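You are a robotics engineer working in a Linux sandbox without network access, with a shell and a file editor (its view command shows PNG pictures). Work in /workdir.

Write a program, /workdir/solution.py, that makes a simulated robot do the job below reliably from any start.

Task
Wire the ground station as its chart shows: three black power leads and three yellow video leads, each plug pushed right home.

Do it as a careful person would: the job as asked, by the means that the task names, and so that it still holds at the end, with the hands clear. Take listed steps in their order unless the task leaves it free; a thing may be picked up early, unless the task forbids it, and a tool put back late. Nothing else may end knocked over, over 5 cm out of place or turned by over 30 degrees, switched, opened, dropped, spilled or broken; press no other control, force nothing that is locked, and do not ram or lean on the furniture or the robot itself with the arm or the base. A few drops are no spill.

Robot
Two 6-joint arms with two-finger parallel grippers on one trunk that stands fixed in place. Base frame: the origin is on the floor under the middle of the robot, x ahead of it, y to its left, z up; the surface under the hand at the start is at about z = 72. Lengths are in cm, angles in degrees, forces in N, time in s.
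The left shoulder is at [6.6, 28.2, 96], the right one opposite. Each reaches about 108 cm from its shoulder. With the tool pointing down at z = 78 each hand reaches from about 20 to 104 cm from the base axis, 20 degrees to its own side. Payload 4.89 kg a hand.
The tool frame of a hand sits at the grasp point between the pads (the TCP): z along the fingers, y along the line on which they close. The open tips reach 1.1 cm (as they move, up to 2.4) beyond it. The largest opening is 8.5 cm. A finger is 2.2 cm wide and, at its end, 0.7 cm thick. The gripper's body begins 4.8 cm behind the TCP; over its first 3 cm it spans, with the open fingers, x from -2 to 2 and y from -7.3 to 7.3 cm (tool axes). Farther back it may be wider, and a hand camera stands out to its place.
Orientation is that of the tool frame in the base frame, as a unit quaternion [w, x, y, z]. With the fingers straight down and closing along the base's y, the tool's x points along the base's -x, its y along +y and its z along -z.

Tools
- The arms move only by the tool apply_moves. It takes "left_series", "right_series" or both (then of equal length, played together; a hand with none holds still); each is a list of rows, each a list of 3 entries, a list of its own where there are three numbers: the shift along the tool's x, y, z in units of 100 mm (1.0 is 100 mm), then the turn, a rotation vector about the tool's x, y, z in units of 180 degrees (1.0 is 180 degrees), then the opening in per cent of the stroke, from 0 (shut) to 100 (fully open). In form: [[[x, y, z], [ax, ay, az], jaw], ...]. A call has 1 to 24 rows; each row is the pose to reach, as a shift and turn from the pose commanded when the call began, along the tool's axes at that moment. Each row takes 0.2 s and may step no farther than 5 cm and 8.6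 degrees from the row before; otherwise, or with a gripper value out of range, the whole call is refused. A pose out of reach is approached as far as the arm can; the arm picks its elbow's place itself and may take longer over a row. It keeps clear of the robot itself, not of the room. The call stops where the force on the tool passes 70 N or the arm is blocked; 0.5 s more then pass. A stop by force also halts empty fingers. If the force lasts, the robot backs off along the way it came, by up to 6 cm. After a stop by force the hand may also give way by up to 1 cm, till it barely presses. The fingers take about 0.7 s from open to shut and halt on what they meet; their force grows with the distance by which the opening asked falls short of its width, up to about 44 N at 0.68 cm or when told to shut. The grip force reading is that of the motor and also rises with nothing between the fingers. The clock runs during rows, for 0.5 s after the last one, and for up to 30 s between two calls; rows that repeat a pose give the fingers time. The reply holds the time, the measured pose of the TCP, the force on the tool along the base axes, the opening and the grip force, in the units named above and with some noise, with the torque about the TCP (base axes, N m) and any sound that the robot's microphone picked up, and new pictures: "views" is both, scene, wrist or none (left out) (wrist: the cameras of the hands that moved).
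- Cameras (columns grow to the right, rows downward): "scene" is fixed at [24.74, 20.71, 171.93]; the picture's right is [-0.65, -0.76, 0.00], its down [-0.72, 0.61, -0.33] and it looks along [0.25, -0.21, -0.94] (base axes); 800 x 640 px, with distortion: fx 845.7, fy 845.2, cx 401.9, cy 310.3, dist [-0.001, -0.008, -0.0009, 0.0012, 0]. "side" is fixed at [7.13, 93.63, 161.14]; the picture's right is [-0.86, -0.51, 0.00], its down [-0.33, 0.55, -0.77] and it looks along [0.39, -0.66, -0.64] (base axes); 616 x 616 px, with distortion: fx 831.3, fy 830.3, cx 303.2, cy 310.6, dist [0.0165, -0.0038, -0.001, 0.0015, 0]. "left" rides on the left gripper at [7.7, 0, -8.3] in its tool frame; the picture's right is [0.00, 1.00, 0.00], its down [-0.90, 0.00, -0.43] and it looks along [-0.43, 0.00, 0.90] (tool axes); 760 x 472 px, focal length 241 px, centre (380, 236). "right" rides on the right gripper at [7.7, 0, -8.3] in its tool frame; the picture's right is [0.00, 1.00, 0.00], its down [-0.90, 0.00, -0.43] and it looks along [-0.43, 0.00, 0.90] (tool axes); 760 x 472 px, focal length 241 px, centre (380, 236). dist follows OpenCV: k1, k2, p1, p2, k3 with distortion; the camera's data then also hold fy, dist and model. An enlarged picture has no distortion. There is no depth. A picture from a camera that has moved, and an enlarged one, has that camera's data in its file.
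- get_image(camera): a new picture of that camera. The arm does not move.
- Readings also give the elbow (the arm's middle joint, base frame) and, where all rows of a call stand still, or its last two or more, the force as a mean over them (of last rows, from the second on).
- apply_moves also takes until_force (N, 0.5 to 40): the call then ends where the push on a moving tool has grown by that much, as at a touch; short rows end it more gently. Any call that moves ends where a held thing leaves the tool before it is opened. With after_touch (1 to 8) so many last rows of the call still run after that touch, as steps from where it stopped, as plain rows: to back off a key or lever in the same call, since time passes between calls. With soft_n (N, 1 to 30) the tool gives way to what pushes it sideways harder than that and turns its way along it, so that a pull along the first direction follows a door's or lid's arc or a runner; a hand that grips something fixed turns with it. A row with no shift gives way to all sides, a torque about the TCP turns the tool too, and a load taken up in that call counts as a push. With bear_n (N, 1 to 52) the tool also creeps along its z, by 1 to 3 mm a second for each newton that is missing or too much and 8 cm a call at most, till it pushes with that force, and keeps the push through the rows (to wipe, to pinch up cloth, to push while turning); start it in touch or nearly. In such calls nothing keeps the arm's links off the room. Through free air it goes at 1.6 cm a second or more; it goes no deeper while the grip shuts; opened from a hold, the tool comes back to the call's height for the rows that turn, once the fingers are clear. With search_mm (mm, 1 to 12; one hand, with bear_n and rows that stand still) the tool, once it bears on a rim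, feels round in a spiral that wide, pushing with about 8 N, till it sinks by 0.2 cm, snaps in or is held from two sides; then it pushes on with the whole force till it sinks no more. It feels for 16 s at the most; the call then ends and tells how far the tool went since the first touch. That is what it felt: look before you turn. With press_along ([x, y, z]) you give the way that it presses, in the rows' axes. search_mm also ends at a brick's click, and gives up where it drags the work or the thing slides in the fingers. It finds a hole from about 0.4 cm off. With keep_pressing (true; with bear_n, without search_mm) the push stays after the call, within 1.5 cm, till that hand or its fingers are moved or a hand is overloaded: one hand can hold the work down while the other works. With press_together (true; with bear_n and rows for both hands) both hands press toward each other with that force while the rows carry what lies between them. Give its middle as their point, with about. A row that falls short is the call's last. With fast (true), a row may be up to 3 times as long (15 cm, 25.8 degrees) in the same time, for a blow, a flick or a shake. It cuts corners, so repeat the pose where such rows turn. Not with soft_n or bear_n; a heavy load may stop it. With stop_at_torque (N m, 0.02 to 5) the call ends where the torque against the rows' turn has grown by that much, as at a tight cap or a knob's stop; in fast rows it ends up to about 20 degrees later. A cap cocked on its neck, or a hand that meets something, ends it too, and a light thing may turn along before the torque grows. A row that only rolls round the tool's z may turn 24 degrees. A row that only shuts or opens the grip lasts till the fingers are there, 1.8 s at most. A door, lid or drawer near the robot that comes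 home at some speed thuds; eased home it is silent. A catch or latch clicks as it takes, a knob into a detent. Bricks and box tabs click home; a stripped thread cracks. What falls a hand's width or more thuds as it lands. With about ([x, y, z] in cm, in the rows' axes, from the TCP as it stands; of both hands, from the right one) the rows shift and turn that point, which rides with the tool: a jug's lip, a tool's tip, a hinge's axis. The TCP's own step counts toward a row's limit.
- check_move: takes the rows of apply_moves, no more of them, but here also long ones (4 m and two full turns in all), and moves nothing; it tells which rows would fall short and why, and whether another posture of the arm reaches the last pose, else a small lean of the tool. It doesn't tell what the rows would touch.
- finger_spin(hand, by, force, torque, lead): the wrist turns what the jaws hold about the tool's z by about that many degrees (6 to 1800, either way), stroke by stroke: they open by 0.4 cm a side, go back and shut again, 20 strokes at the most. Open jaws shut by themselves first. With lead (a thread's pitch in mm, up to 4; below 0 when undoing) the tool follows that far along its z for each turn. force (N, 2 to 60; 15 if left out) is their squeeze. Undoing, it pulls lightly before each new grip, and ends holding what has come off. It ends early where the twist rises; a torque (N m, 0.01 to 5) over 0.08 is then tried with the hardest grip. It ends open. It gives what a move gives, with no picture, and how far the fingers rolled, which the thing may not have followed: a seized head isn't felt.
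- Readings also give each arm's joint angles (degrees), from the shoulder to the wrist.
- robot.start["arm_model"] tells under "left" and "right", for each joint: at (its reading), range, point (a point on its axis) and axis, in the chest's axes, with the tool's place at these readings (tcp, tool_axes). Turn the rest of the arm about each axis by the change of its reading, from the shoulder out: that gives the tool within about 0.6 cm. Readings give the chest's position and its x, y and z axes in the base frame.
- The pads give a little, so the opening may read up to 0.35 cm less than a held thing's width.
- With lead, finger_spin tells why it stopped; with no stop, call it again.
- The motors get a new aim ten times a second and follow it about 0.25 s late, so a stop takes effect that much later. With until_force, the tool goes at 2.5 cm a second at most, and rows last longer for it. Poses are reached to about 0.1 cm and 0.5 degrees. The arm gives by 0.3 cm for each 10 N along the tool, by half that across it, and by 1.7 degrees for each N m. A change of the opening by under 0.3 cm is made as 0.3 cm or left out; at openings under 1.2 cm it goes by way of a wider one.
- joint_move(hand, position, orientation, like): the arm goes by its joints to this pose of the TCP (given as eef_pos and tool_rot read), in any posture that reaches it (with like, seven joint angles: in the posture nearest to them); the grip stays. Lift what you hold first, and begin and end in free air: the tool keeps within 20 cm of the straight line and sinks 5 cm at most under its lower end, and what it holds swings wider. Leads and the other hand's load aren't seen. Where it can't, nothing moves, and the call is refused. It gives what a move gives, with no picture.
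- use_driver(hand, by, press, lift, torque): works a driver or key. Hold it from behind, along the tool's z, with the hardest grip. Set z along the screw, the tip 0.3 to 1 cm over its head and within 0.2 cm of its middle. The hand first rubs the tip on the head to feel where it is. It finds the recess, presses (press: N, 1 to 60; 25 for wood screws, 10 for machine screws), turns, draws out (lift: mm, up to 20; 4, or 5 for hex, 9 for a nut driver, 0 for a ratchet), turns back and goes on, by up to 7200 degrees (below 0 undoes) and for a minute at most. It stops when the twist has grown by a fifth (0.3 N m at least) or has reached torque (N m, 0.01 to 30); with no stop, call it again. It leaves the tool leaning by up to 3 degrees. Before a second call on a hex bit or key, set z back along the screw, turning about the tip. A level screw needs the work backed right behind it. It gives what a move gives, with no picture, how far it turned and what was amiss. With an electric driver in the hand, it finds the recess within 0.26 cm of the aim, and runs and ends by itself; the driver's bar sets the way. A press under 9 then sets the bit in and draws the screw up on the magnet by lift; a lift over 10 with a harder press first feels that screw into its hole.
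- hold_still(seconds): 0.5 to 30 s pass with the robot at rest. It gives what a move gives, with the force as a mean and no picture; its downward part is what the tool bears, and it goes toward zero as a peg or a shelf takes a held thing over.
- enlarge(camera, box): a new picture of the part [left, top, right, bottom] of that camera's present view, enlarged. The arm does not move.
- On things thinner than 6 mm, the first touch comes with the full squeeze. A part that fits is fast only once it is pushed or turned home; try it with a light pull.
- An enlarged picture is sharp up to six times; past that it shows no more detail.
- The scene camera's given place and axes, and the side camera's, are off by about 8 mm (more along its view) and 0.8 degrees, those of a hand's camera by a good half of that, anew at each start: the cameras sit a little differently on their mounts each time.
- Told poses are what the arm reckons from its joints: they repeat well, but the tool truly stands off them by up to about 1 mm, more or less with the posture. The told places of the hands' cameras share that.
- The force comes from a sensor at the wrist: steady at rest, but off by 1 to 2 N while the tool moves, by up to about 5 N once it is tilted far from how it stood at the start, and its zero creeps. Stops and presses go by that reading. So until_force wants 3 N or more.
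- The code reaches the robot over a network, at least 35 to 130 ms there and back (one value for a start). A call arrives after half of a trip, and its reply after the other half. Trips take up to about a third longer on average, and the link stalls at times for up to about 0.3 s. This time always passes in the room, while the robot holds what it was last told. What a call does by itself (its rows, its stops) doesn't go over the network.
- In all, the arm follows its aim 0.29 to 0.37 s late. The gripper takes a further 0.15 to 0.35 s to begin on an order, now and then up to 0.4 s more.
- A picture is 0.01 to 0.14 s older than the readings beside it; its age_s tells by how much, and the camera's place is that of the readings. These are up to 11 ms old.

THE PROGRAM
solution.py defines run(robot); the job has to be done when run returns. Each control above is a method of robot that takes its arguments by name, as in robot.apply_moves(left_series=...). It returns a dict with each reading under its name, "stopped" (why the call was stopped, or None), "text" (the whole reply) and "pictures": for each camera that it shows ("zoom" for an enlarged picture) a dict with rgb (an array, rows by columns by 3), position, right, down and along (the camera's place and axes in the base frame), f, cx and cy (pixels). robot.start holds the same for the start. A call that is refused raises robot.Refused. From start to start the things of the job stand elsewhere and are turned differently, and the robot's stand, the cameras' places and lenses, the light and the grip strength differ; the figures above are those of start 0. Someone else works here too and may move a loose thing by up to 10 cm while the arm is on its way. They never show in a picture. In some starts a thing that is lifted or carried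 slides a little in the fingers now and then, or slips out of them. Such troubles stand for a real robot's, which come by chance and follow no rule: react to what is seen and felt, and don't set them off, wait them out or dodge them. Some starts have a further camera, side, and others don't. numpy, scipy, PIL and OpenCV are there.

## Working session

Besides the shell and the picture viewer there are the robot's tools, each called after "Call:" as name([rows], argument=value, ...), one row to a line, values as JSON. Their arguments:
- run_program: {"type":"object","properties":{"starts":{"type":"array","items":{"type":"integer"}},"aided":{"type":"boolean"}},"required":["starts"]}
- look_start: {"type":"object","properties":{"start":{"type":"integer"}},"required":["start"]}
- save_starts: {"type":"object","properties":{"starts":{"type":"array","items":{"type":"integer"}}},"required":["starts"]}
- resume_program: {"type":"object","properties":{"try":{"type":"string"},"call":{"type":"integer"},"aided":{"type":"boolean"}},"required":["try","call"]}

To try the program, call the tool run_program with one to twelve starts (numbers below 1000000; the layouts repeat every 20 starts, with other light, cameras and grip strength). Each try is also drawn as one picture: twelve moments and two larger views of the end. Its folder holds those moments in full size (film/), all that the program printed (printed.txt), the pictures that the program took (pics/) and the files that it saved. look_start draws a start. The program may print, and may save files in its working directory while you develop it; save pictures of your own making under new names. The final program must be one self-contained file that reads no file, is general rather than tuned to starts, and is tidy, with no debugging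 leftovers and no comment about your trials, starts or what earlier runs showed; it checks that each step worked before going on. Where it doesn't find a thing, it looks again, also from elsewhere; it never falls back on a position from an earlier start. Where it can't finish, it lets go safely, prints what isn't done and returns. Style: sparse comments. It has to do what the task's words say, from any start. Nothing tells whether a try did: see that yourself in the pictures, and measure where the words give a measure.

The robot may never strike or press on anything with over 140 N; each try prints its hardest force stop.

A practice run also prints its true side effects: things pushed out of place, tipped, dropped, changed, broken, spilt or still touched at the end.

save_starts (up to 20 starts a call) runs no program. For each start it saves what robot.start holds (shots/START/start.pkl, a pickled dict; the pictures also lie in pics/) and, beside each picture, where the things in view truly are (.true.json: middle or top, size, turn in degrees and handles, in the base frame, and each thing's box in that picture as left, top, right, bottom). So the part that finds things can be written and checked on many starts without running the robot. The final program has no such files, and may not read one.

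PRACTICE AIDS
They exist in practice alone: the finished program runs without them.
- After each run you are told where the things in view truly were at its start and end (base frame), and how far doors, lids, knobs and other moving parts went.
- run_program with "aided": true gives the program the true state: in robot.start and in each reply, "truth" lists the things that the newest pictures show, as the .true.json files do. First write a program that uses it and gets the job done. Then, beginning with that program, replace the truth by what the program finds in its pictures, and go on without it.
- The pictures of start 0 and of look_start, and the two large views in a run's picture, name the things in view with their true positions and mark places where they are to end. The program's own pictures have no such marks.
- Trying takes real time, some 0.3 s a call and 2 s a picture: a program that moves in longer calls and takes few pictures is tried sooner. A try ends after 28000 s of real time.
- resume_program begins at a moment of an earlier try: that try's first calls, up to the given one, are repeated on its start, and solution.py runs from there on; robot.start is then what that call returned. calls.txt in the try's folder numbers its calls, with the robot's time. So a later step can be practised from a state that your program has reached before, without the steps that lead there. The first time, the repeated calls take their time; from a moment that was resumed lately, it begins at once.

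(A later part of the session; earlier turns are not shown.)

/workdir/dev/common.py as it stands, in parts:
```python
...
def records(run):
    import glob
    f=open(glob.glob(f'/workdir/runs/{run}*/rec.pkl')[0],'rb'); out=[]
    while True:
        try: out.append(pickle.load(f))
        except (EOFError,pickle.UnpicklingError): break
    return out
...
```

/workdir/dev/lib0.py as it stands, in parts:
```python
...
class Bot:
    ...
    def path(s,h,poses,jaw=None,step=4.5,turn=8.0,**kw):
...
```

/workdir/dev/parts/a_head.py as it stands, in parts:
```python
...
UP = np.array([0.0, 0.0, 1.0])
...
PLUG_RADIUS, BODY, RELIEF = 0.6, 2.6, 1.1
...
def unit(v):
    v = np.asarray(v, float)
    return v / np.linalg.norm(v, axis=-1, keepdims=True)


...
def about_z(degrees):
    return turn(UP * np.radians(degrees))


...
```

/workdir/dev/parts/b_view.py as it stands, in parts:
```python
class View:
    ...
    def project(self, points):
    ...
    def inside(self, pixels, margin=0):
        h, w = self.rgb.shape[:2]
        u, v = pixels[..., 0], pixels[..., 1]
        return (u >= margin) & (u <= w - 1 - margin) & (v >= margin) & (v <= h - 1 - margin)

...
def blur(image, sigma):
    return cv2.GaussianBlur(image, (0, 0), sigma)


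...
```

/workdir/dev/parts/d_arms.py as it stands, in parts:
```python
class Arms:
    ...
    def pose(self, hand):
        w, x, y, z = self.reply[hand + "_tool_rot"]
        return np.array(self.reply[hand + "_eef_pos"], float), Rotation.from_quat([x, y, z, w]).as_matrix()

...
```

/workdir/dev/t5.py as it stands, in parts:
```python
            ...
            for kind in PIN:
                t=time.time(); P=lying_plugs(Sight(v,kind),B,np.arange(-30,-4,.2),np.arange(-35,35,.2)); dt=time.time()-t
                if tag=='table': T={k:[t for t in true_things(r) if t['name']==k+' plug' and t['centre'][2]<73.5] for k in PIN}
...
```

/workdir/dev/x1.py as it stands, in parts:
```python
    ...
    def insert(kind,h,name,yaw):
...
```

View /workdir/dev/m0.png

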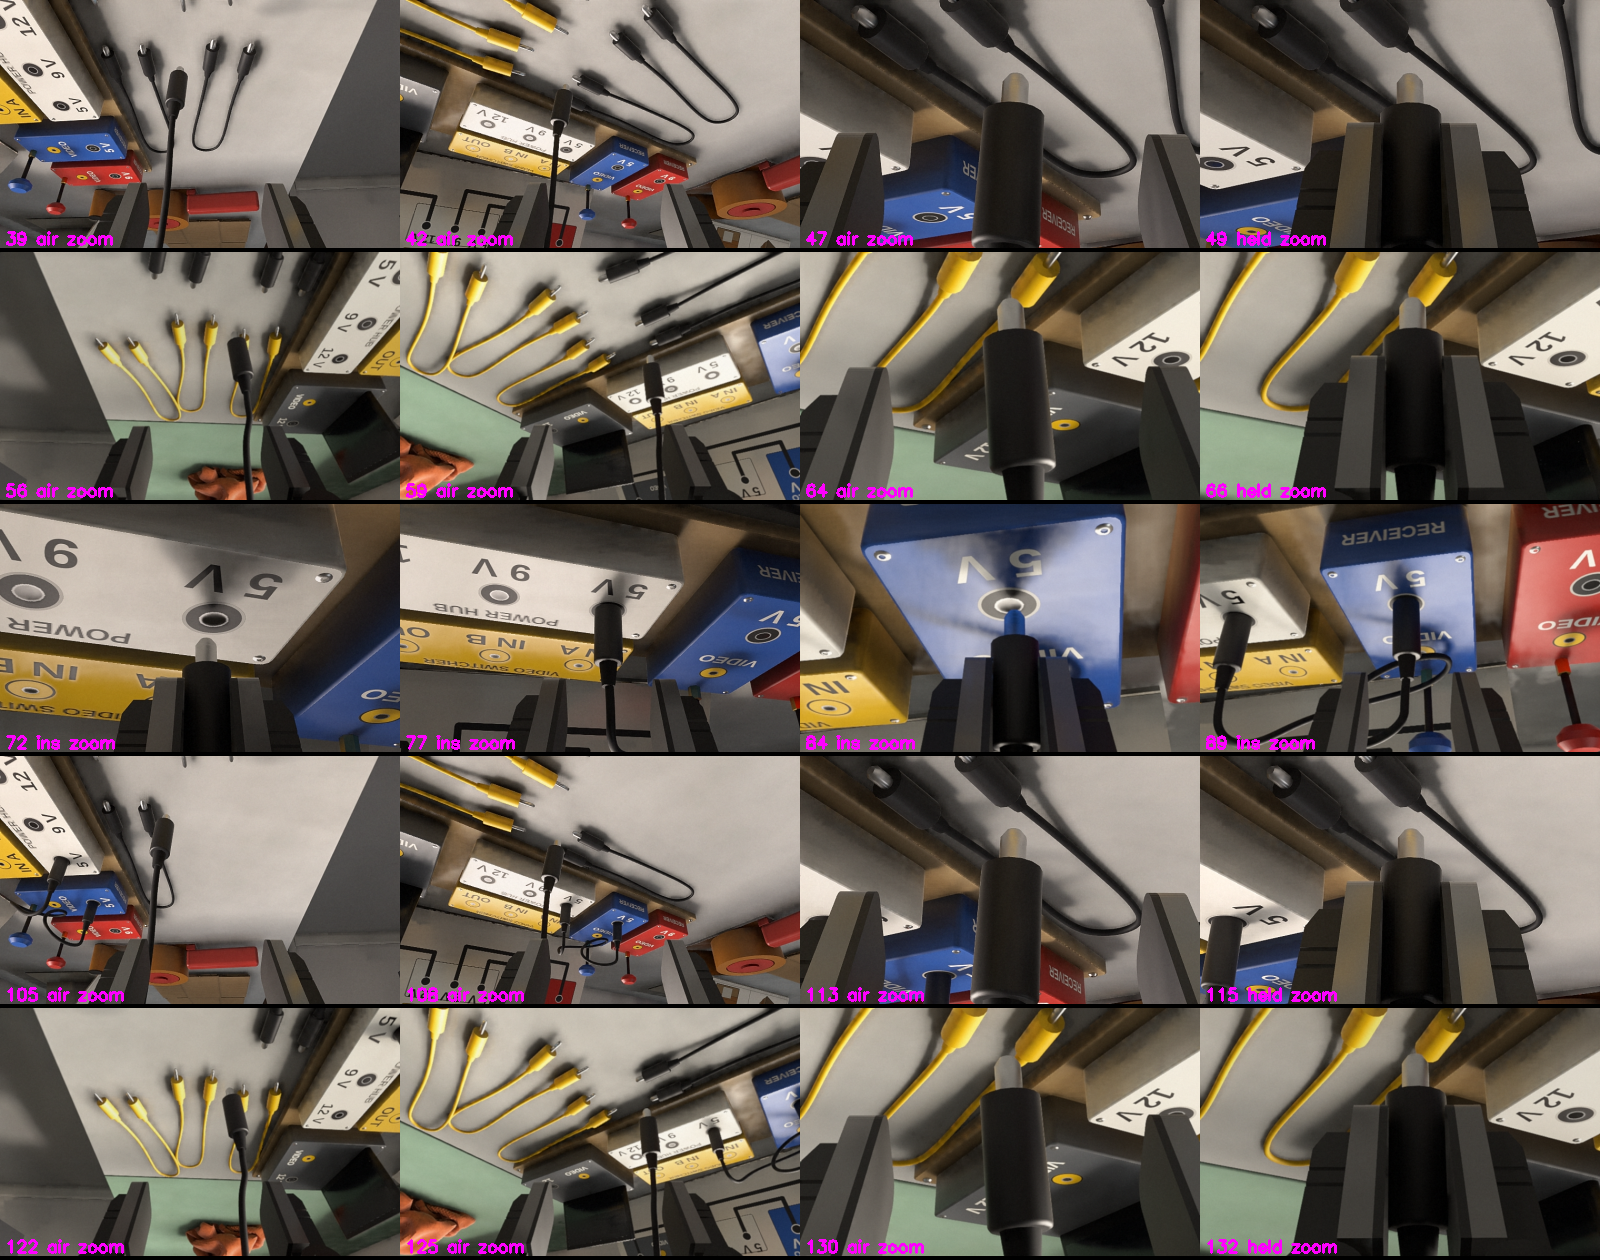

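```bash
cd /workdir; cp dev/parts/c_plug.py dev/c_plug_old.py; cat > dev/parts/c_plug.py <<'E'


def outline_table():
    """A plug's outline: distance along it, radius, angle round it, end, and part."""
    rows = []
    for side, phi in enumerate((0.0, np.pi)):
        rows += [(s, PLUG_RADIUS, phi, 0, side) for s in np.linspace(-0.15, 0.25 - BODY, 7)]
        rows += [(-BODY - s, 0.4 - 0.12 * s, phi, 0, 2 + side) for s in (0.6, 0.8, 1.0)]
    for sign in (1, -1):
        rows += [(0.0, PLUG_RADIUS, np.arccos(sign * w), 1, 4) for w in (0.52, 0.64, 0.76)]
        rows += [(0.04 - BODY, 0.58, np.arccos(sign * 0.84), -1, 5)]
    return np.array(rows).T


ALONG, RADIUS, ROUND, END, PART = outline_table()
PART_MEAN = np.stack([(PART == k) / np.sum(PART == k) for k in range(6)], 1)
# Weights of the two flanks, the two sides of the neck, the front rim and the rear rim.
WHOLE = np.array([0.2, 0.2, 0.13, 0.13, 0.26, 0.08])
CORE = np.array([-0.45, -0.9, -1.3, -1.7, -2.2, -3.1])


def outline(shoulder, axis, eye):
    """Outline points and outward normals of plugs (n by 3) as seen from `eye`."""
    shoulder, axis = shoulder[:, None], axis[:, None]
    centre = shoulder + ALONG[:, None] * axis
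    sight = unit(eye - centre)
    facing = np.sum(axis * sight, -1, keepdims=True)
    across = unit(np.cross(axis, sight))
    near, ahead = unit(sight - facing * axis), unit(axis - facing * sight)
    cos, sin = np.cos(ROUND)[:, None], (np.sin(ROUND) * END)[:, None]
    points = centre + RADIUS[:, None] * (cos * across - sin * np.sign(facing) * near)
    normals = cos * across * np.where(END[:, None] == 0, 1, np.abs(facing) + 0.05) + sin * ahead
    ray = unit(points - eye)
    return points, unit(normals - ray * np.sum(normals * ray, -1, keepdims=True))


class Sight:
    """A view made ready for finding one kind of lead."""

    def __init__(self, view, kind):
        self.view = view
        image = blur(view.rgb.astype(np.float32), 0.6 + view.focal[0] / 1500)
        top = image.max(-1)
        if kind == "video":
            self.tone = (np.minimum(image[..., 0], 1.2 * image[..., 1]) - image[..., 2]) / (top + 12) / 0.25
            self.fill = np.clip((self.tone - 0.6) * 1.6, 0, 1)
        else:
            self.tone = -np.log(top + 8) / 0.6
            self.fill = np.clip((0.72 - top / np.percentile(top, 90)) * 5, 0, 1)

    def sample(self, layer, points):
        uv = self.view.project(points)
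        values = ndimage.map_coordinates(layer, [uv[..., 1], uv[..., 0]], order=1, mode="nearest")
        return values, self.view.inside(uv)

    def contrast(self, points, normals, gap):
        inner, seen = self.sample(self.tone, points - gap * normals)
        return np.tanh(inner - self.sample(self.tone, points + gap * normals)[0]) * seen

    def score(self, shoulder, axis, gap=0.14, weight=WHOLE):
        """How well plugs at these poses match the picture, 1 at best."""
        shoulder, axis = np.broadcast_arrays(np.atleast_2d(shoulder), np.atleast_2d(axis))
        parts = self.contrast(*outline(shoulder, axis, self.view.place), gap) @ PART_MEAN
        fill, seen = self.sample(self.fill, shoulder[:, None] + CORE[:, None] * axis[:, None])
        return np.exp(np.log(0.1 + 0.9 * np.maximum(parts, 0)) @ weight) * (fill * seen).mean(-1)


class Plug:
    """The middle of the body's front face, and the way the pin points."""

    def __init__(self, shoulder, axis, score=0.0):
        self.shoulder, self.axis, self.score = np.array(shoulder, float), unit(axis), score
        self.middle = self.at(-BODY / 2)

    def at(self, along):
        return self.shoulder + along * self.axis

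    def carried(self, pose):
        return Plug(pose[0] + pose[1] @ self.shoulder, pose[1] @ self.axis, self.score)

    def within(self, pose):
        return Plug(pose[1].T @ (self.shoulder - pose[0]), pose[1].T @ self.axis, self.score)


def refine(plug, sights, shifts, swings, weight=WHOLE, spread=0.2):
    """Fits the outline to the pictures, moving the plug only in the given ways."""
    shifts, swings = (np.reshape(v, (-1, 3)) for v in (shifts, swings))
    n = len(shifts)
    random = np.random.default_rng(0)
    mean, cover = np.zeros(n + len(swings)), np.eye(n + len(swings)) * spread ** 2

    def posed(steps):
        axis = unit(plug.axis + steps[..., n:] @ swings * 0.6)
        return plug.middle + steps[..., :n] @ shifts + axis * BODY / 2, axis

    for gap in (0.16, 0.13, 0.1, 0.08, 0.06, 0.06):
        steps = random.multivariate_normal(mean, cover, 80 * len(mean))
        scores = sum(s.score(*posed(steps), gap, weight) for s in sights)
        best = steps[np.argsort(-scores)[:8 * len(mean)]]
        mean, cover = best.mean(0), 0.2 * cover + np.cov(best.T)
    return Plug(*posed(mean), np.mean([s.score(*posed(mean), weight=weight) for s in sights]))


def best_matches(sights, middles, axes, count, apart):
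    """The best separate plugs, out of all these body middles and directions."""
    scores = np.array([np.mean([s.score(middles + axis * BODY / 2, axis, 0.19) for s in sights], 0) for axis in axes])
    best, found = scores.max(0), []
    while len(found) < count and best.size and best.max() > 0.3:
        i = np.argmax(best)
        axis = axes[np.argmax(scores[:, i])]
        found.append(Plug(middles[i] + axis * BODY / 2, axis))
        best[np.linalg.norm(middles - middles[i], axis=1) < apart] = 0
    return found


def hanging_plug(sights, middle, reach=5.5):
    """The plug that hangs near `middle`, seen from two or more sides."""
    span = np.arange(-reach, reach, 0.22)
    places = middle + np.stack(np.meshgrid(span, span, span[np.abs(span) < 4.5]), -1).reshape(-1, 3)
    rating = np.zeros(len(places))
    for sight in sights:
        across = unit(np.cross(UP, middle - sight.view.place))
        probes = np.array([[0, 0], [0, 0.8], [0, -0.8], [0.3, 0], [-0.3, 0]]) @ [across, UP]
        for probe in probes:
            fill, seen = sight.sample(sight.fill, places + probe)
            keep = fill * seen > 0.2
            places, rating = places[keep], rating[keep]
        for side in (across, -across):
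            for rise in (-0.7, 0, 0.7):
                rating += sight.contrast(places + UP * rise + side * PLUG_RADIUS, side, 0.27)
    places = places[np.argsort(-rating)[:1500]]
    axes = [-UP] + [unit(about_z(a) @ [0.17, 0, -1]) for a in range(0, 360, 60)]
    found = [refine(p, sights, np.eye(3), np.eye(3)[:2]) for p in best_matches(sights, places, axes, 4, 0.6)]
    return max(found, key=lambda p: p.score, default=None)


def lying_plugs(sight, places):
    """Plugs that lie level, within a regular grid of places."""
    cell = np.linalg.norm(places[1, 0] - places[0, 0])
    fill, seen = sight.sample(sight.fill, places)
    tone = sight.sample(sight.tone, places)[0].astype(np.float32)
    thick = cv2.erode(tone, disc(0.33 / cell))
    wide = cv2.morphologyEx(tone, cv2.MORPH_OPEN, disc(1.6 / cell))
    ray = (places - sight.view.place) @ sight.view.axes
    clear_of_fingers = ray[..., 1] < 0.06 * ray[..., 2]
    rating = (thick - wide) * (seen & clear_of_fingers & (fill > 0.2))
    order = np.argsort(-rating, axis=None)[:1500]
    places = places.reshape(-1, 3)[order[rating.ravel()[order] > 0.3]]
    axes = [about_z(a)[:, 0] for a in range(0, 360, 12)]
    found = [refine(p, [sight], np.eye(3)[:2], np.cross(UP, p.axis), spread=0.12)
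             for p in best_matches([sight], places, axes, 12, 0.95)]
    plugs = []
    for plug in sorted(found, key=lambda p: -p.score):
        if plug.score > 0.45 and all(np.linalg.norm(plug.middle - p.middle) > 1.1 for p in plugs):
            plugs.append(plug)
    return plugs


def disc(radius):
    n = int(radius)
    return (np.hypot(*np.mgrid[-n:n + 1, -n:n + 1]) <= radius).astype(np.uint8)
E
sed -i 's/lying_plugs(Sight(v,kind),B,np.arange(-30,-4,.2),np.arange(-35,35,.2))/lying_plugs(Sight(v,kind),B.grid(np.arange(-30,-4.8,.2),np.arange(-35,35,.2),-2.8))/' dev/t5.py; python dev/t5.py; python dev/t4.py;  python - <<'E'
import sys; sys.path.insert(0,'dev')
from common import *
R=records('009_start8')
for n,tag,name,kw,r in R:
    if 'search_mm' in kw: print({k:v for k,v in r.items() if k not in('truth','text')}); break
E
```

```text
006 29 table video 4 ['0.75:0.10', '0.69:5.80', '0.68:0.13', '0.56:0.13', '0.48:9.00', '0.46:8.98', '0.45:0.67'] 0.67
006 29 table power 6 ['0.85:0.16', '0.84:0.14', '0.80:0.23', '0.79:0.16', '0.76:0.18', '0.55:15.71', '0.54:6.50'] 0.69
006 32 pick video 4 ['0.73:0.14', '0.69:0.63'] 0.16
006 32 pick power 6 ['0.48:19.82', '0.47:18.49', '0.45:20.41'] 0.18
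006 95 table video 2 ['0.72:0.13', '0.68:5.84', '0.67:0.09', '0.50:8.95', '0.47:5.70'] 0.5
006 95 table power 6 ['0.85:0.14', '0.84:0.12', '0.81:0.14', '0.79:0.21', '0.76:0.16', '0.50:6.42', '0.49:15.84'] 0.66
006 98 pick video 2 ['0.94:0.14', '0.93:0.22', '0.91:5.69'] 0.19
006 98 pick power 6 ['0.50:9.42', '0.50:8.25'] 0.22
006 160 table video 0 ['0.70:12.73', '0.49:12.73', '0.45:12.73'] 0.38
006 160 table power 6 ['0.85:0.14', '0.84:0.14', '0.80:0.15', '0.80:0.19', '0.76:0.16', '0.50:15.87'] 0.66
009_start8 29 table video 4 ['0.72:0.25', '0.72:4.34', '0.70:7.63', '0.67:0.14', '0.64:0.18', '0.60:11.72', '0.58:13.31', '0.57:7.91', '0.53:15.41'] 0.61
009_start8 29 table power 6 ['0.67:0.24', '0.67:0.19', '0.60:0.19', '0.53:9.33', '0.51:6.06', '0.49:6.13', '0.46:0.48'] 0.67
009_start8 32 pick video 4 [] 0.03
009_start8 32 pick power 6 ['0.75:0.14', '0.74:0.14', '0.48:4.44', '0.48:4.01'] 0.39
009_start8 95 table video 4 ['0.70:4.35', '0.68:7.70', '0.68:0.06', '0.63:0.18', '0.61:0.15', '0.56:11.60', '0.55:13.32', '0.54:9.37'] 0.74
009_start8 95 table power 4 ['0.68:0.22', '0.67:0.21', '0.62:0.21', '0.59:10.36', '0.55:10.54', '0.51:11.48', '0.48:12.32'] 0.75
009_start8 98 pick video 4 [] 0.04
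009_start8 98 pick power 4 ['0.75:0.14', '0.71:0.50', '0.58:0.47'] 0.3
009_start8 160 table video 4 ['0.71:7.68', '0.70:4.32', '0.69:0.25', '0.66:0.16', '0.59:13.26', '0.56:11.87', '0.54:1.61', '0.53:8.00', '0.51:9.79'] 0.77
009_start8 160 table power 2 ['0.60:0.25', '0.52:19.90', '0.51:19.83', '0.50:21.62', '0.46:20.35'] 0.77
009_start8 163 pick video 4 [] 0.03
009_start8 163 pick power 2 ['0.72:0.10', '0.61:0.08', '0.46:1.16'] 0.32
009_start4 29 table video 4 ['0.90:0.24', '0.88:0.25', '0.86:0.33', '0.86:0.40', '0.84:3.94', '0.71:7.47', '0.54:5.90'] 0.77
009_start4 29 table power 6 ['0.75:0.12', '0.71:0.11', '0.70:0.10', '0.68:0.11', '0.68:0.13', '0.49:0.58'] 0.83
009_start4 32 pick video 4 [] 0.04
009_start4 32 pick power 6 ['0.83:0.12', '0.75:0.13', '0.62:0.95', '0.47:2.80', '0.46:1.31'] 0.51
009_start4 95 table video 4 ['0.91:0.22', '0.89:0.25', '0.87:0.35', '0.85:0.45', '0.83:3.97', '0.76:7.52', '0.54:5.87'] 0.79
009_start4 95 table power 4 ['0.72:0.12', '0.69:0.11', '0.68:0.10', '0.47:0.54'] 0.71
009_start4 98 pick video 4 ['0.99:0.20', '0.99:0.24'] 0.23
009_start4 98 pick power 4 ['0.86:0.15', '0.86:0.17', '0.70:0.51'] 0.42
009_start4 160 table video 4 ['0.91:0.22', '0.89:0.24', '0.88:0.29', '0.86:0.42', '0.84:3.94', '0.75:7.48'] 0.76
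009_start4 160 table power 2 ['0.69:0.10', '0.50:0.10'] 0.56
009_start4 163 pick video 4 [] 0.04
009_start4 163 pick power 2 ['0.83:0.13', '0.80:0.20', '0.57:0.81'] 0.22
006 42 left 0.74 [-0.03 -0.05  0.52] 9.1 4 0.4 -> 0.64 [0.02 0.   0.06] 4.0 [0.47, 0.74, 0.72]
006 59 right 0.96 [-0.25 -0.    0.1 ] 4.1 5 0.3 -> 0.87 [-0.2  -0.06  0.15] 4.9 [0.97, 0.89, 0.75]
006 108 left 0.84 [ 0.11 -0.17 -0.09] 6.0 3 0.4 -> 0.85 [ 0.09 -0.15 -0.05] 5.3 [0.87, 0.79, 0.91]
006 125 right 0.94 [-0.1   0.01 -0.04] 3.4 6 0.3 -> 0.86 [-0.14 -0.07  0.09] 5.6 [0.98, 0.84, 0.76]
009_start8 42 right 0.67 [0.09 0.12 0.04] 9.5 4 0.5 -> 0.57 [ 0.1   0.13 -0.02] 9.9 [0.93, 0.42, 0.35]
009_start8 59 left 0.85 [ 0.09 -0.04 -0.27] 4.3 5 0.5 -> 0.73 [ 0.06  0.03 -0.11] 3.0 [0.89, 0.8, 0.51]
009_start8 108 right 0.58 [ 0.63 -0.02 -0.04] 4.9 4 0.5 -> 0.43 [ 0.63 -0.02 -0.05] 4.8 [0.73, 0.43, 0.12]
009_start8 125 left 0.86 [ 0.1   0.01 -0.03] 5.4 7 0.5 -> 0.68 [ 0.1  -0.03 -0.06] 4.7 [0.9, 0.81, 0.34]
009_start8 173 right 0.73 [0.53 0.04 0.13] 4.4 4 0.5 -> 0.51 [0.53 0.05 0.09] 4.9 [0.96, 0.47, 0.1]
009_start8 190 left 0.83 [ 0.12 -0.06 -0.22] 4.4 5 0.5 -> 0.77 [ 0.11 -0.02 -0.14] 2.3 [0.91, 0.79, 0.6]
009_start4 42 right 0.69 [ 1.75  0.85 -2.02] 8.9 5 0.5 -> 0.48 [ 1.76  0.85 -2.04] 8.9 [0.56, 0.82, 0.08]
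009_start4 59 left 0.88 [-0.11 -0.18 -0.01] 7.0 8 0.5 -> 0.8 [-0.06 -0.3  -0.1 ] 5.0 [0.98, 0.69, 0.74]
009_start4 108 right 0.61 [ 0.09  0.41 -0.26] 14.0 4 0.5 -> 0.71 [ 0.11  0.39 -0.31] 15.0 [0.83, 0.38, 0.93]
009_start4 125 left 0.87 [-0.16 -0.13 -0.03] 6.7 8 0.5 -> 0.82 [-0.14 -0.18 -0.08] 5.4 [0.97, 0.74, 0.74]
009_start4 173 right 0.76 [0.14 0.15 0.09] 5.6 3 0.4 -> 0.74 [ 0.13  0.39 -0.31] 12.7 [0.91, 0.38, 0.94]
009_start4 190 left 0.89 [-0.1  -0.1   0.02] 6.0 6 0.5 -> 0.82 [-0.08 -0.17 -0.1 ] 3.6 [0.98, 0.74, 0.74]
{'stopped': 'stopped in row 3 (right hand): it sank and bears again, or is held from two sides; the commanded pose is now the measured one', 't': 114.5, 'left_eef_pos': [69.94, 29.8, 92.5], 'left_tool_rot': [0.238, 0.409, 0.874, -0.111], 'left_force': [-0.3, 0.3, -2.1], 'left_mean force': [0.01, 1.17, -1.8], 'left_moment': [-0.13, -0.11, -0.02], 'left_gripper_width': 1.2, 'left_gripper_force': 39.7, 'left_joint angles': [-11.0, 20.5, 0.0, 109.5, 145.8, 63.7, -57.4], 'left_elbow': [20.71, 44.1, 135.8], 'right_eef_pos': [69.47, 9.01, 78.37], 'right_tool_rot': [0.277, -0.128, 0.951, 0.039], 'right_force': [-2.7, -0.4, 2.5], 'right_mean force': [-1.43, 0.32, 11.71], 'right_moment': [-0.08, 0.15, -0.02], 'right_gripper_width': 1.24, 'right_gripper_force': 39.9, 'right_joint angles': [31.9, 51.6, 0.0, 85.9, 168.9, 98.7, 14.1], 'right_elbow': [33.9, -23.79, 122.4], "right joints allow a turn about the tool's z of": [160.0, -190.0], 'the right tool went since the first touch': [-0.07, -0.03, -0.91], 'chest position': [-0.01, -0.0, 96.0], 'chest axes': [[1.0, 0.0, 0.0002], [0.0, 1.0, 0.0], [-0.0002, 0.0, 1.0]], 'heard': 'snap', 'stopped in row 3 (right hand)': 'it sank and bears again, or is held from two sides; the commanded pose is now the measured one', 'pictures':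 {}}
```

```bash
cd /workdir; python - <<'E'
s=open('dev/parts/c_plug.py').read()
a=s.index('def refine('); b=s.index('def best_matches')
s=s[:a]+'''def refine(plug, sights, shifts, swings, weight=WHOLE, reaches=(0.25, 0.18, 0.12, 0.08)):
    """Fits the outline to the pictures' edges, moving the plug only in the given ways."""
    shifts, swings = (np.reshape(v, (-1, 3)) for v in (shifts, swings))
    for reach in reaches:
        rows, gaps, trusts = [], [], []
        for sight in sights:
            points, normals, shift, trust = sight.edges(plug, reach)
            lever = (points - plug.shoulder) @ plug.axis
            rows.append(np.hstack([normals @ shifts.T, normals @ swings.T * lever[:, None]]))
            gaps.append(shift)
            trusts.append(trust * (PART_MEAN @ weight > 0))
        rows, gaps, trusts = np.vstack(rows), np.hstack(gaps), np.hstack(trusts)
        step = np.zeros(rows.shape[1])
        for spread in (1.0, 0.5, 0.25, 0.15):
            w = trusts / (1 + ((rows @ step - gaps) / (spread * reach)) ** 2)
            step = np.linalg.solve((rows.T * w) @ rows + 0.05 * np.eye(len(step)), (rows.T * w) @ gaps)
        plug = Plug(plug.shoulder + step[:len(shifts)] @ shifts, plug.axis + step[len(shifts):] @ swings)
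    plug.score = float(np.mean([s.score(plug.shoulder, plug.axis, weight=weight)[0] for s in sights]))
    return plug


'''+s[b:]
s=s.replace('''            self.tone = (np.minimum(image[..., 0], 1.2 * image[..., 1]) - image[..., 2]) / (top + 12) / 0.25
''','''            self.level = np.minimum(image[..., 0], 1.2 * image[..., 1]) - image[..., 2]
            self.tone = self.level / (top + 12) / 0.25
''').replace('''            self.tone = -np.log(top + 8) / 0.6
''','''            self.level = -top
            self.tone = -np.log(top + 8) / 0.5
''')
s=s.replace('''(fill * seen).mean(-1)

''','''(fill * seen).mean(-1)

    def edges(self, plug, reach):
        """The outline, the distance from each point to the picture's edge, and its trust."""
        points, normals = (a[0] for a in outline(plug.shoulder[None], plug.axis[None], self.view.place))
        steps = np.linspace(-1, 1, 41) * (reach + 0.04)
        line = points[:, None] + steps[:, None] * normals[:, None]
        drop, ratio = (-ndimage.gaussian_filter1d(self.sample(layer, line)[0], 1.5, order=1, mode="nearest")
                       for layer in (self.level, self.tone))
        best = np.argmax(ratio * np.exp(-0.5 * (steps / reach) ** 2), 1)
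        near = np.maximum(drop, 0) ** 4 * (np.abs(np.arange(41) - best[:, None]) <= 5) + 1e-12
        shift = near @ steps / near.sum(1)
        trust = np.maximum(self.contrast(points + shift[:, None] * normals, normals, 0.09), 0)
        return points, normals, shift, trust

''',1)
s=s.replace('spread=0.12)','reaches=(0.18, 0.12, 0.1))').replace('axes, 4, 0.6)','axes, 8, 0.5)')
open('dev/parts/c_plug.py','w').write(s)
E
python dev/t5.py | cut -c1-150; python dev/t4.py
```

```text
006 29 table video 4 ['0.75:0.10', '0.68:5.77', '0.64:0.25', '0.54:0.16', '0.47:8.94', '0.45:0.65'] 0.56
006 29 table power 6 ['0.90:0.16', '0.89:0.14', '0.85:0.23', '0.85:0.15', '0.82:0.17', '0.56:15.75', '0.56:6.44'] 0.58
006 32 pick video 4 ['0.65:0.22', '0.55:0.62', '0.48:1.27'] 0.09
006 32 pick power 6 ['0.53:18.45', '0.53:19.78', '0.48:18.39'] 0.11
006 95 table video 2 ['0.71:0.14', '0.66:5.77', '0.66:0.09', '0.49:8.86'] 0.35
006 95 table power 6 ['0.90:0.14', '0.89:0.11', '0.87:0.15', '0.84:0.17', '0.83:0.16', '0.53:6.42', '0.50:15.92'] 0.53
006 98 pick video 2 ['0.94:0.16', '0.92:0.23', '0.90:5.66'] 0.1
006 98 pick power 6 ['0.47:9.14'] 0.11
006 160 table video 0 ['0.70:12.73', '0.47:12.73'] 0.23
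006 160 table power 6 ['0.90:0.13', '0.89:0.15', '0.85:0.14', '0.84:0.20', '0.82:0.16', '0.57:15.90', '0.48:0.52'] 0.53
009_start8 29 table video 4 ['0.72:0.25', '0.71:4.35', '0.68:7.64', '0.67:0.15', '0.63:0.16', '0.56:13.34', '0.54:11.59', '0.48:15.37'] 0.53
009_start8 29 table power 6 ['0.72:0.23', '0.72:0.29', '0.69:0.22', '0.62:0.27', '0.54:6.01', '0.51:9.54'] 0.53
009_start8 32 pick video 4 [] 0.03
009_start8 32 pick power 6 ['0.79:0.14', '0.79:0.13'] 0.2
009_start8 95 table video 4 ['0.70:4.37', '0.68:7.65', '0.66:0.16', '0.60:0.23', '0.60:0.18', '0.52:13.13', '0.51:9.29', '0.48:11.62'] 0.53
009_start8 95 table power 4 ['0.73:0.21', '0.73:0.23', '0.65:0.26', '0.57:10.43', '0.54:11.43', '0.48:10.58'] 0.56
009_start8 98 pick video 4 [] 0.04
009_start8 98 pick power 4 ['0.76:0.52', '0.67:0.61', '0.52:1.01'] 0.21
009_start8 160 table video 4 ['0.72:7.64', '0.69:4.34', '0.67:0.24', '0.66:0.18', '0.58:13.16', '0.53:7.78', '0.50:9.08', '0.48:2.15'] 0.56
009_start8 160 table power 2 ['0.63:0.27', '0.55:21.40', '0.55:19.82', '0.50:19.97'] 0.56
009_start8 163 pick video 4 [] 0.03
009_start8 163 pick power 2 ['0.77:0.10', '0.65:0.08'] 0.18
009_start4 29 table video 4 ['0.88:0.31', '0.87:0.30', '0.85:0.43', '0.84:0.36', '0.82:4.02', '0.69:7.43', '0.53:5.94'] 0.59
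009_start4 29 table power 6 ['0.79:0.12', '0.76:0.09', '0.75:0.06', '0.74:0.15', '0.74:0.10', '0.53:0.62', '0.46:25.54'] 0.59
009_start4 32 pick video 4 [] 0.03
009_start4 32 pick power 6 ['0.88:0.12', '0.80:0.14', '0.61:1.00', '0.49:1.20', '0.46:2.75', '0.45:3.32'] 0.24
009_start4 95 table video 4 ['0.89:0.27', '0.89:0.27', '0.86:0.38', '0.85:0.46', '0.82:4.01', '0.76:7.48', '0.54:5.89'] 0.55
009_start4 95 table power 4 ['0.77:0.09', '0.76:0.09', '0.74:0.09', '0.50:0.57'] 0.54
009_start4 98 pick video 4 ['0.99:0.20', '0.99:0.25'] 0.1
009_start4 98 pick power 4 ['0.90:0.14', '0.89:0.16', '0.74:0.54', '0.48:2.46'] 0.2
009_start4 160 table video 4 ['0.89:0.28', '0.88:0.29', '0.85:0.37', '0.85:0.46', '0.82:4.02', '0.72:7.43'] 0.54
009_start4 160 table power 2 ['0.75:0.10', '0.48:0.16'] 0.42
009_start4 163 pick video 4 [] 0.03
009_start4 163 pick power 2 ['0.87:0.12', '0.85:0.20'] 0.14
006 42 left 0.63 [-0.08  0.03  0.17] 3.8 4 0.2 -> 0.64 [-0.   -0.    0.04] 3.7 [0.48, 0.75, 0.69]
006 59 right 0.96 [-0.28 -0.06  0.18] 6.2 5 0.1 -> 0.87 [-0.26 -0.05  0.16] 5.2 [0.98, 0.93, 0.69]
006 108 left 0.8 [ 0.09 -0.12 -0.04] 3.6 3 0.2 -> 0.83 [ 0.08 -0.11 -0.04] 3.1 [0.85, 0.77, 0.88]
006 125 right 0.92 [-0.16 -0.08  0.12] 7.2 6 0.1 -> 0.87 [-0.16 -0.09  0.13] 8.1 [0.98, 0.86, 0.77]
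009_start8 42 right 0.56 [ 0.4   1.71 -1.3 ] 9.6 4 0.3 -> 0.35 [ 0.43  1.69 -1.23] 17.2 [0.7, 0.2, 0.13]
009_start8 59 left 0.78 [ 0.06  0.08 -0.05] 4.9 5 0.3 -> 0.63 [ 0.06  0.08 -0.04] 5.1 [0.8, 0.75, 0.34]
009_start8 108 right 0.57 [ 0.66  0.   -0.09] 4.1 4 0.3 -> 0.37 [ 0.66  0.01 -0.19] 4.6 [0.66, 0.33, 0.11]
009_start8 125 left 0.88 [ 0.1   0.   -0.01] 6.2 7 0.3 -> 0.68 [ 0.09  0.   -0.  ] 6.7 [0.89, 0.87, 0.27]
009_start8 173 right 0.73 [0.52 0.02 0.15] 5.3 4 0.3 -> 0.57 [ 0.52  0.05 -0.11] 5.0 [0.95, 0.6, 0.17]
009_start8 190 left 0.74 [0.09 0.05 0.  ] 4.3 5 0.3 -> 0.59 [0.09 0.06 0.  ] 4.4 [0.72, 0.76, 0.29]
009_start4 42 right 0.72 [-0.12  0.    0.14] 5.5 5 0.3 -> 0.77 [-0.13  0.01  0.1 ] 5.1 [0.92, 0.54, 0.85]
009_start4 59 left 0.91 [-0.1  -0.19  0.  ] 7.4 8 0.3 -> 0.79 [-0.1  -0.19  0.01] 7.5 [0.99, 0.85, 0.52]
009_start4 108 right 0.61 [ 0.05 -0.    0.39] 6.9 4 0.3 -> 0.65 [-0.03  0.04  0.04] 4.9 [0.54, 0.55, 0.87]
009_start4 125 left 0.87 [-0.16 -0.15 -0.02] 7.4 8 0.3 -> 0.75 [-0.16 -0.15 -0.01] 7.5 [0.97, 0.78, 0.5]
009_start4 173 right 0.77 [0.13 0.13 0.13] 5.4 3 0.3 -> 0.76 [ 0.02  0.11 -0.  ] 5.4 [0.77, 0.72, 0.8]
009_start4 190 left 0.91 [-0.1  -0.11  0.  ] 6.1 6 0.3 -> 0.77 [-0.1  -0.11  0.01] 6.0 [0.98, 0.84, 0.5]
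```

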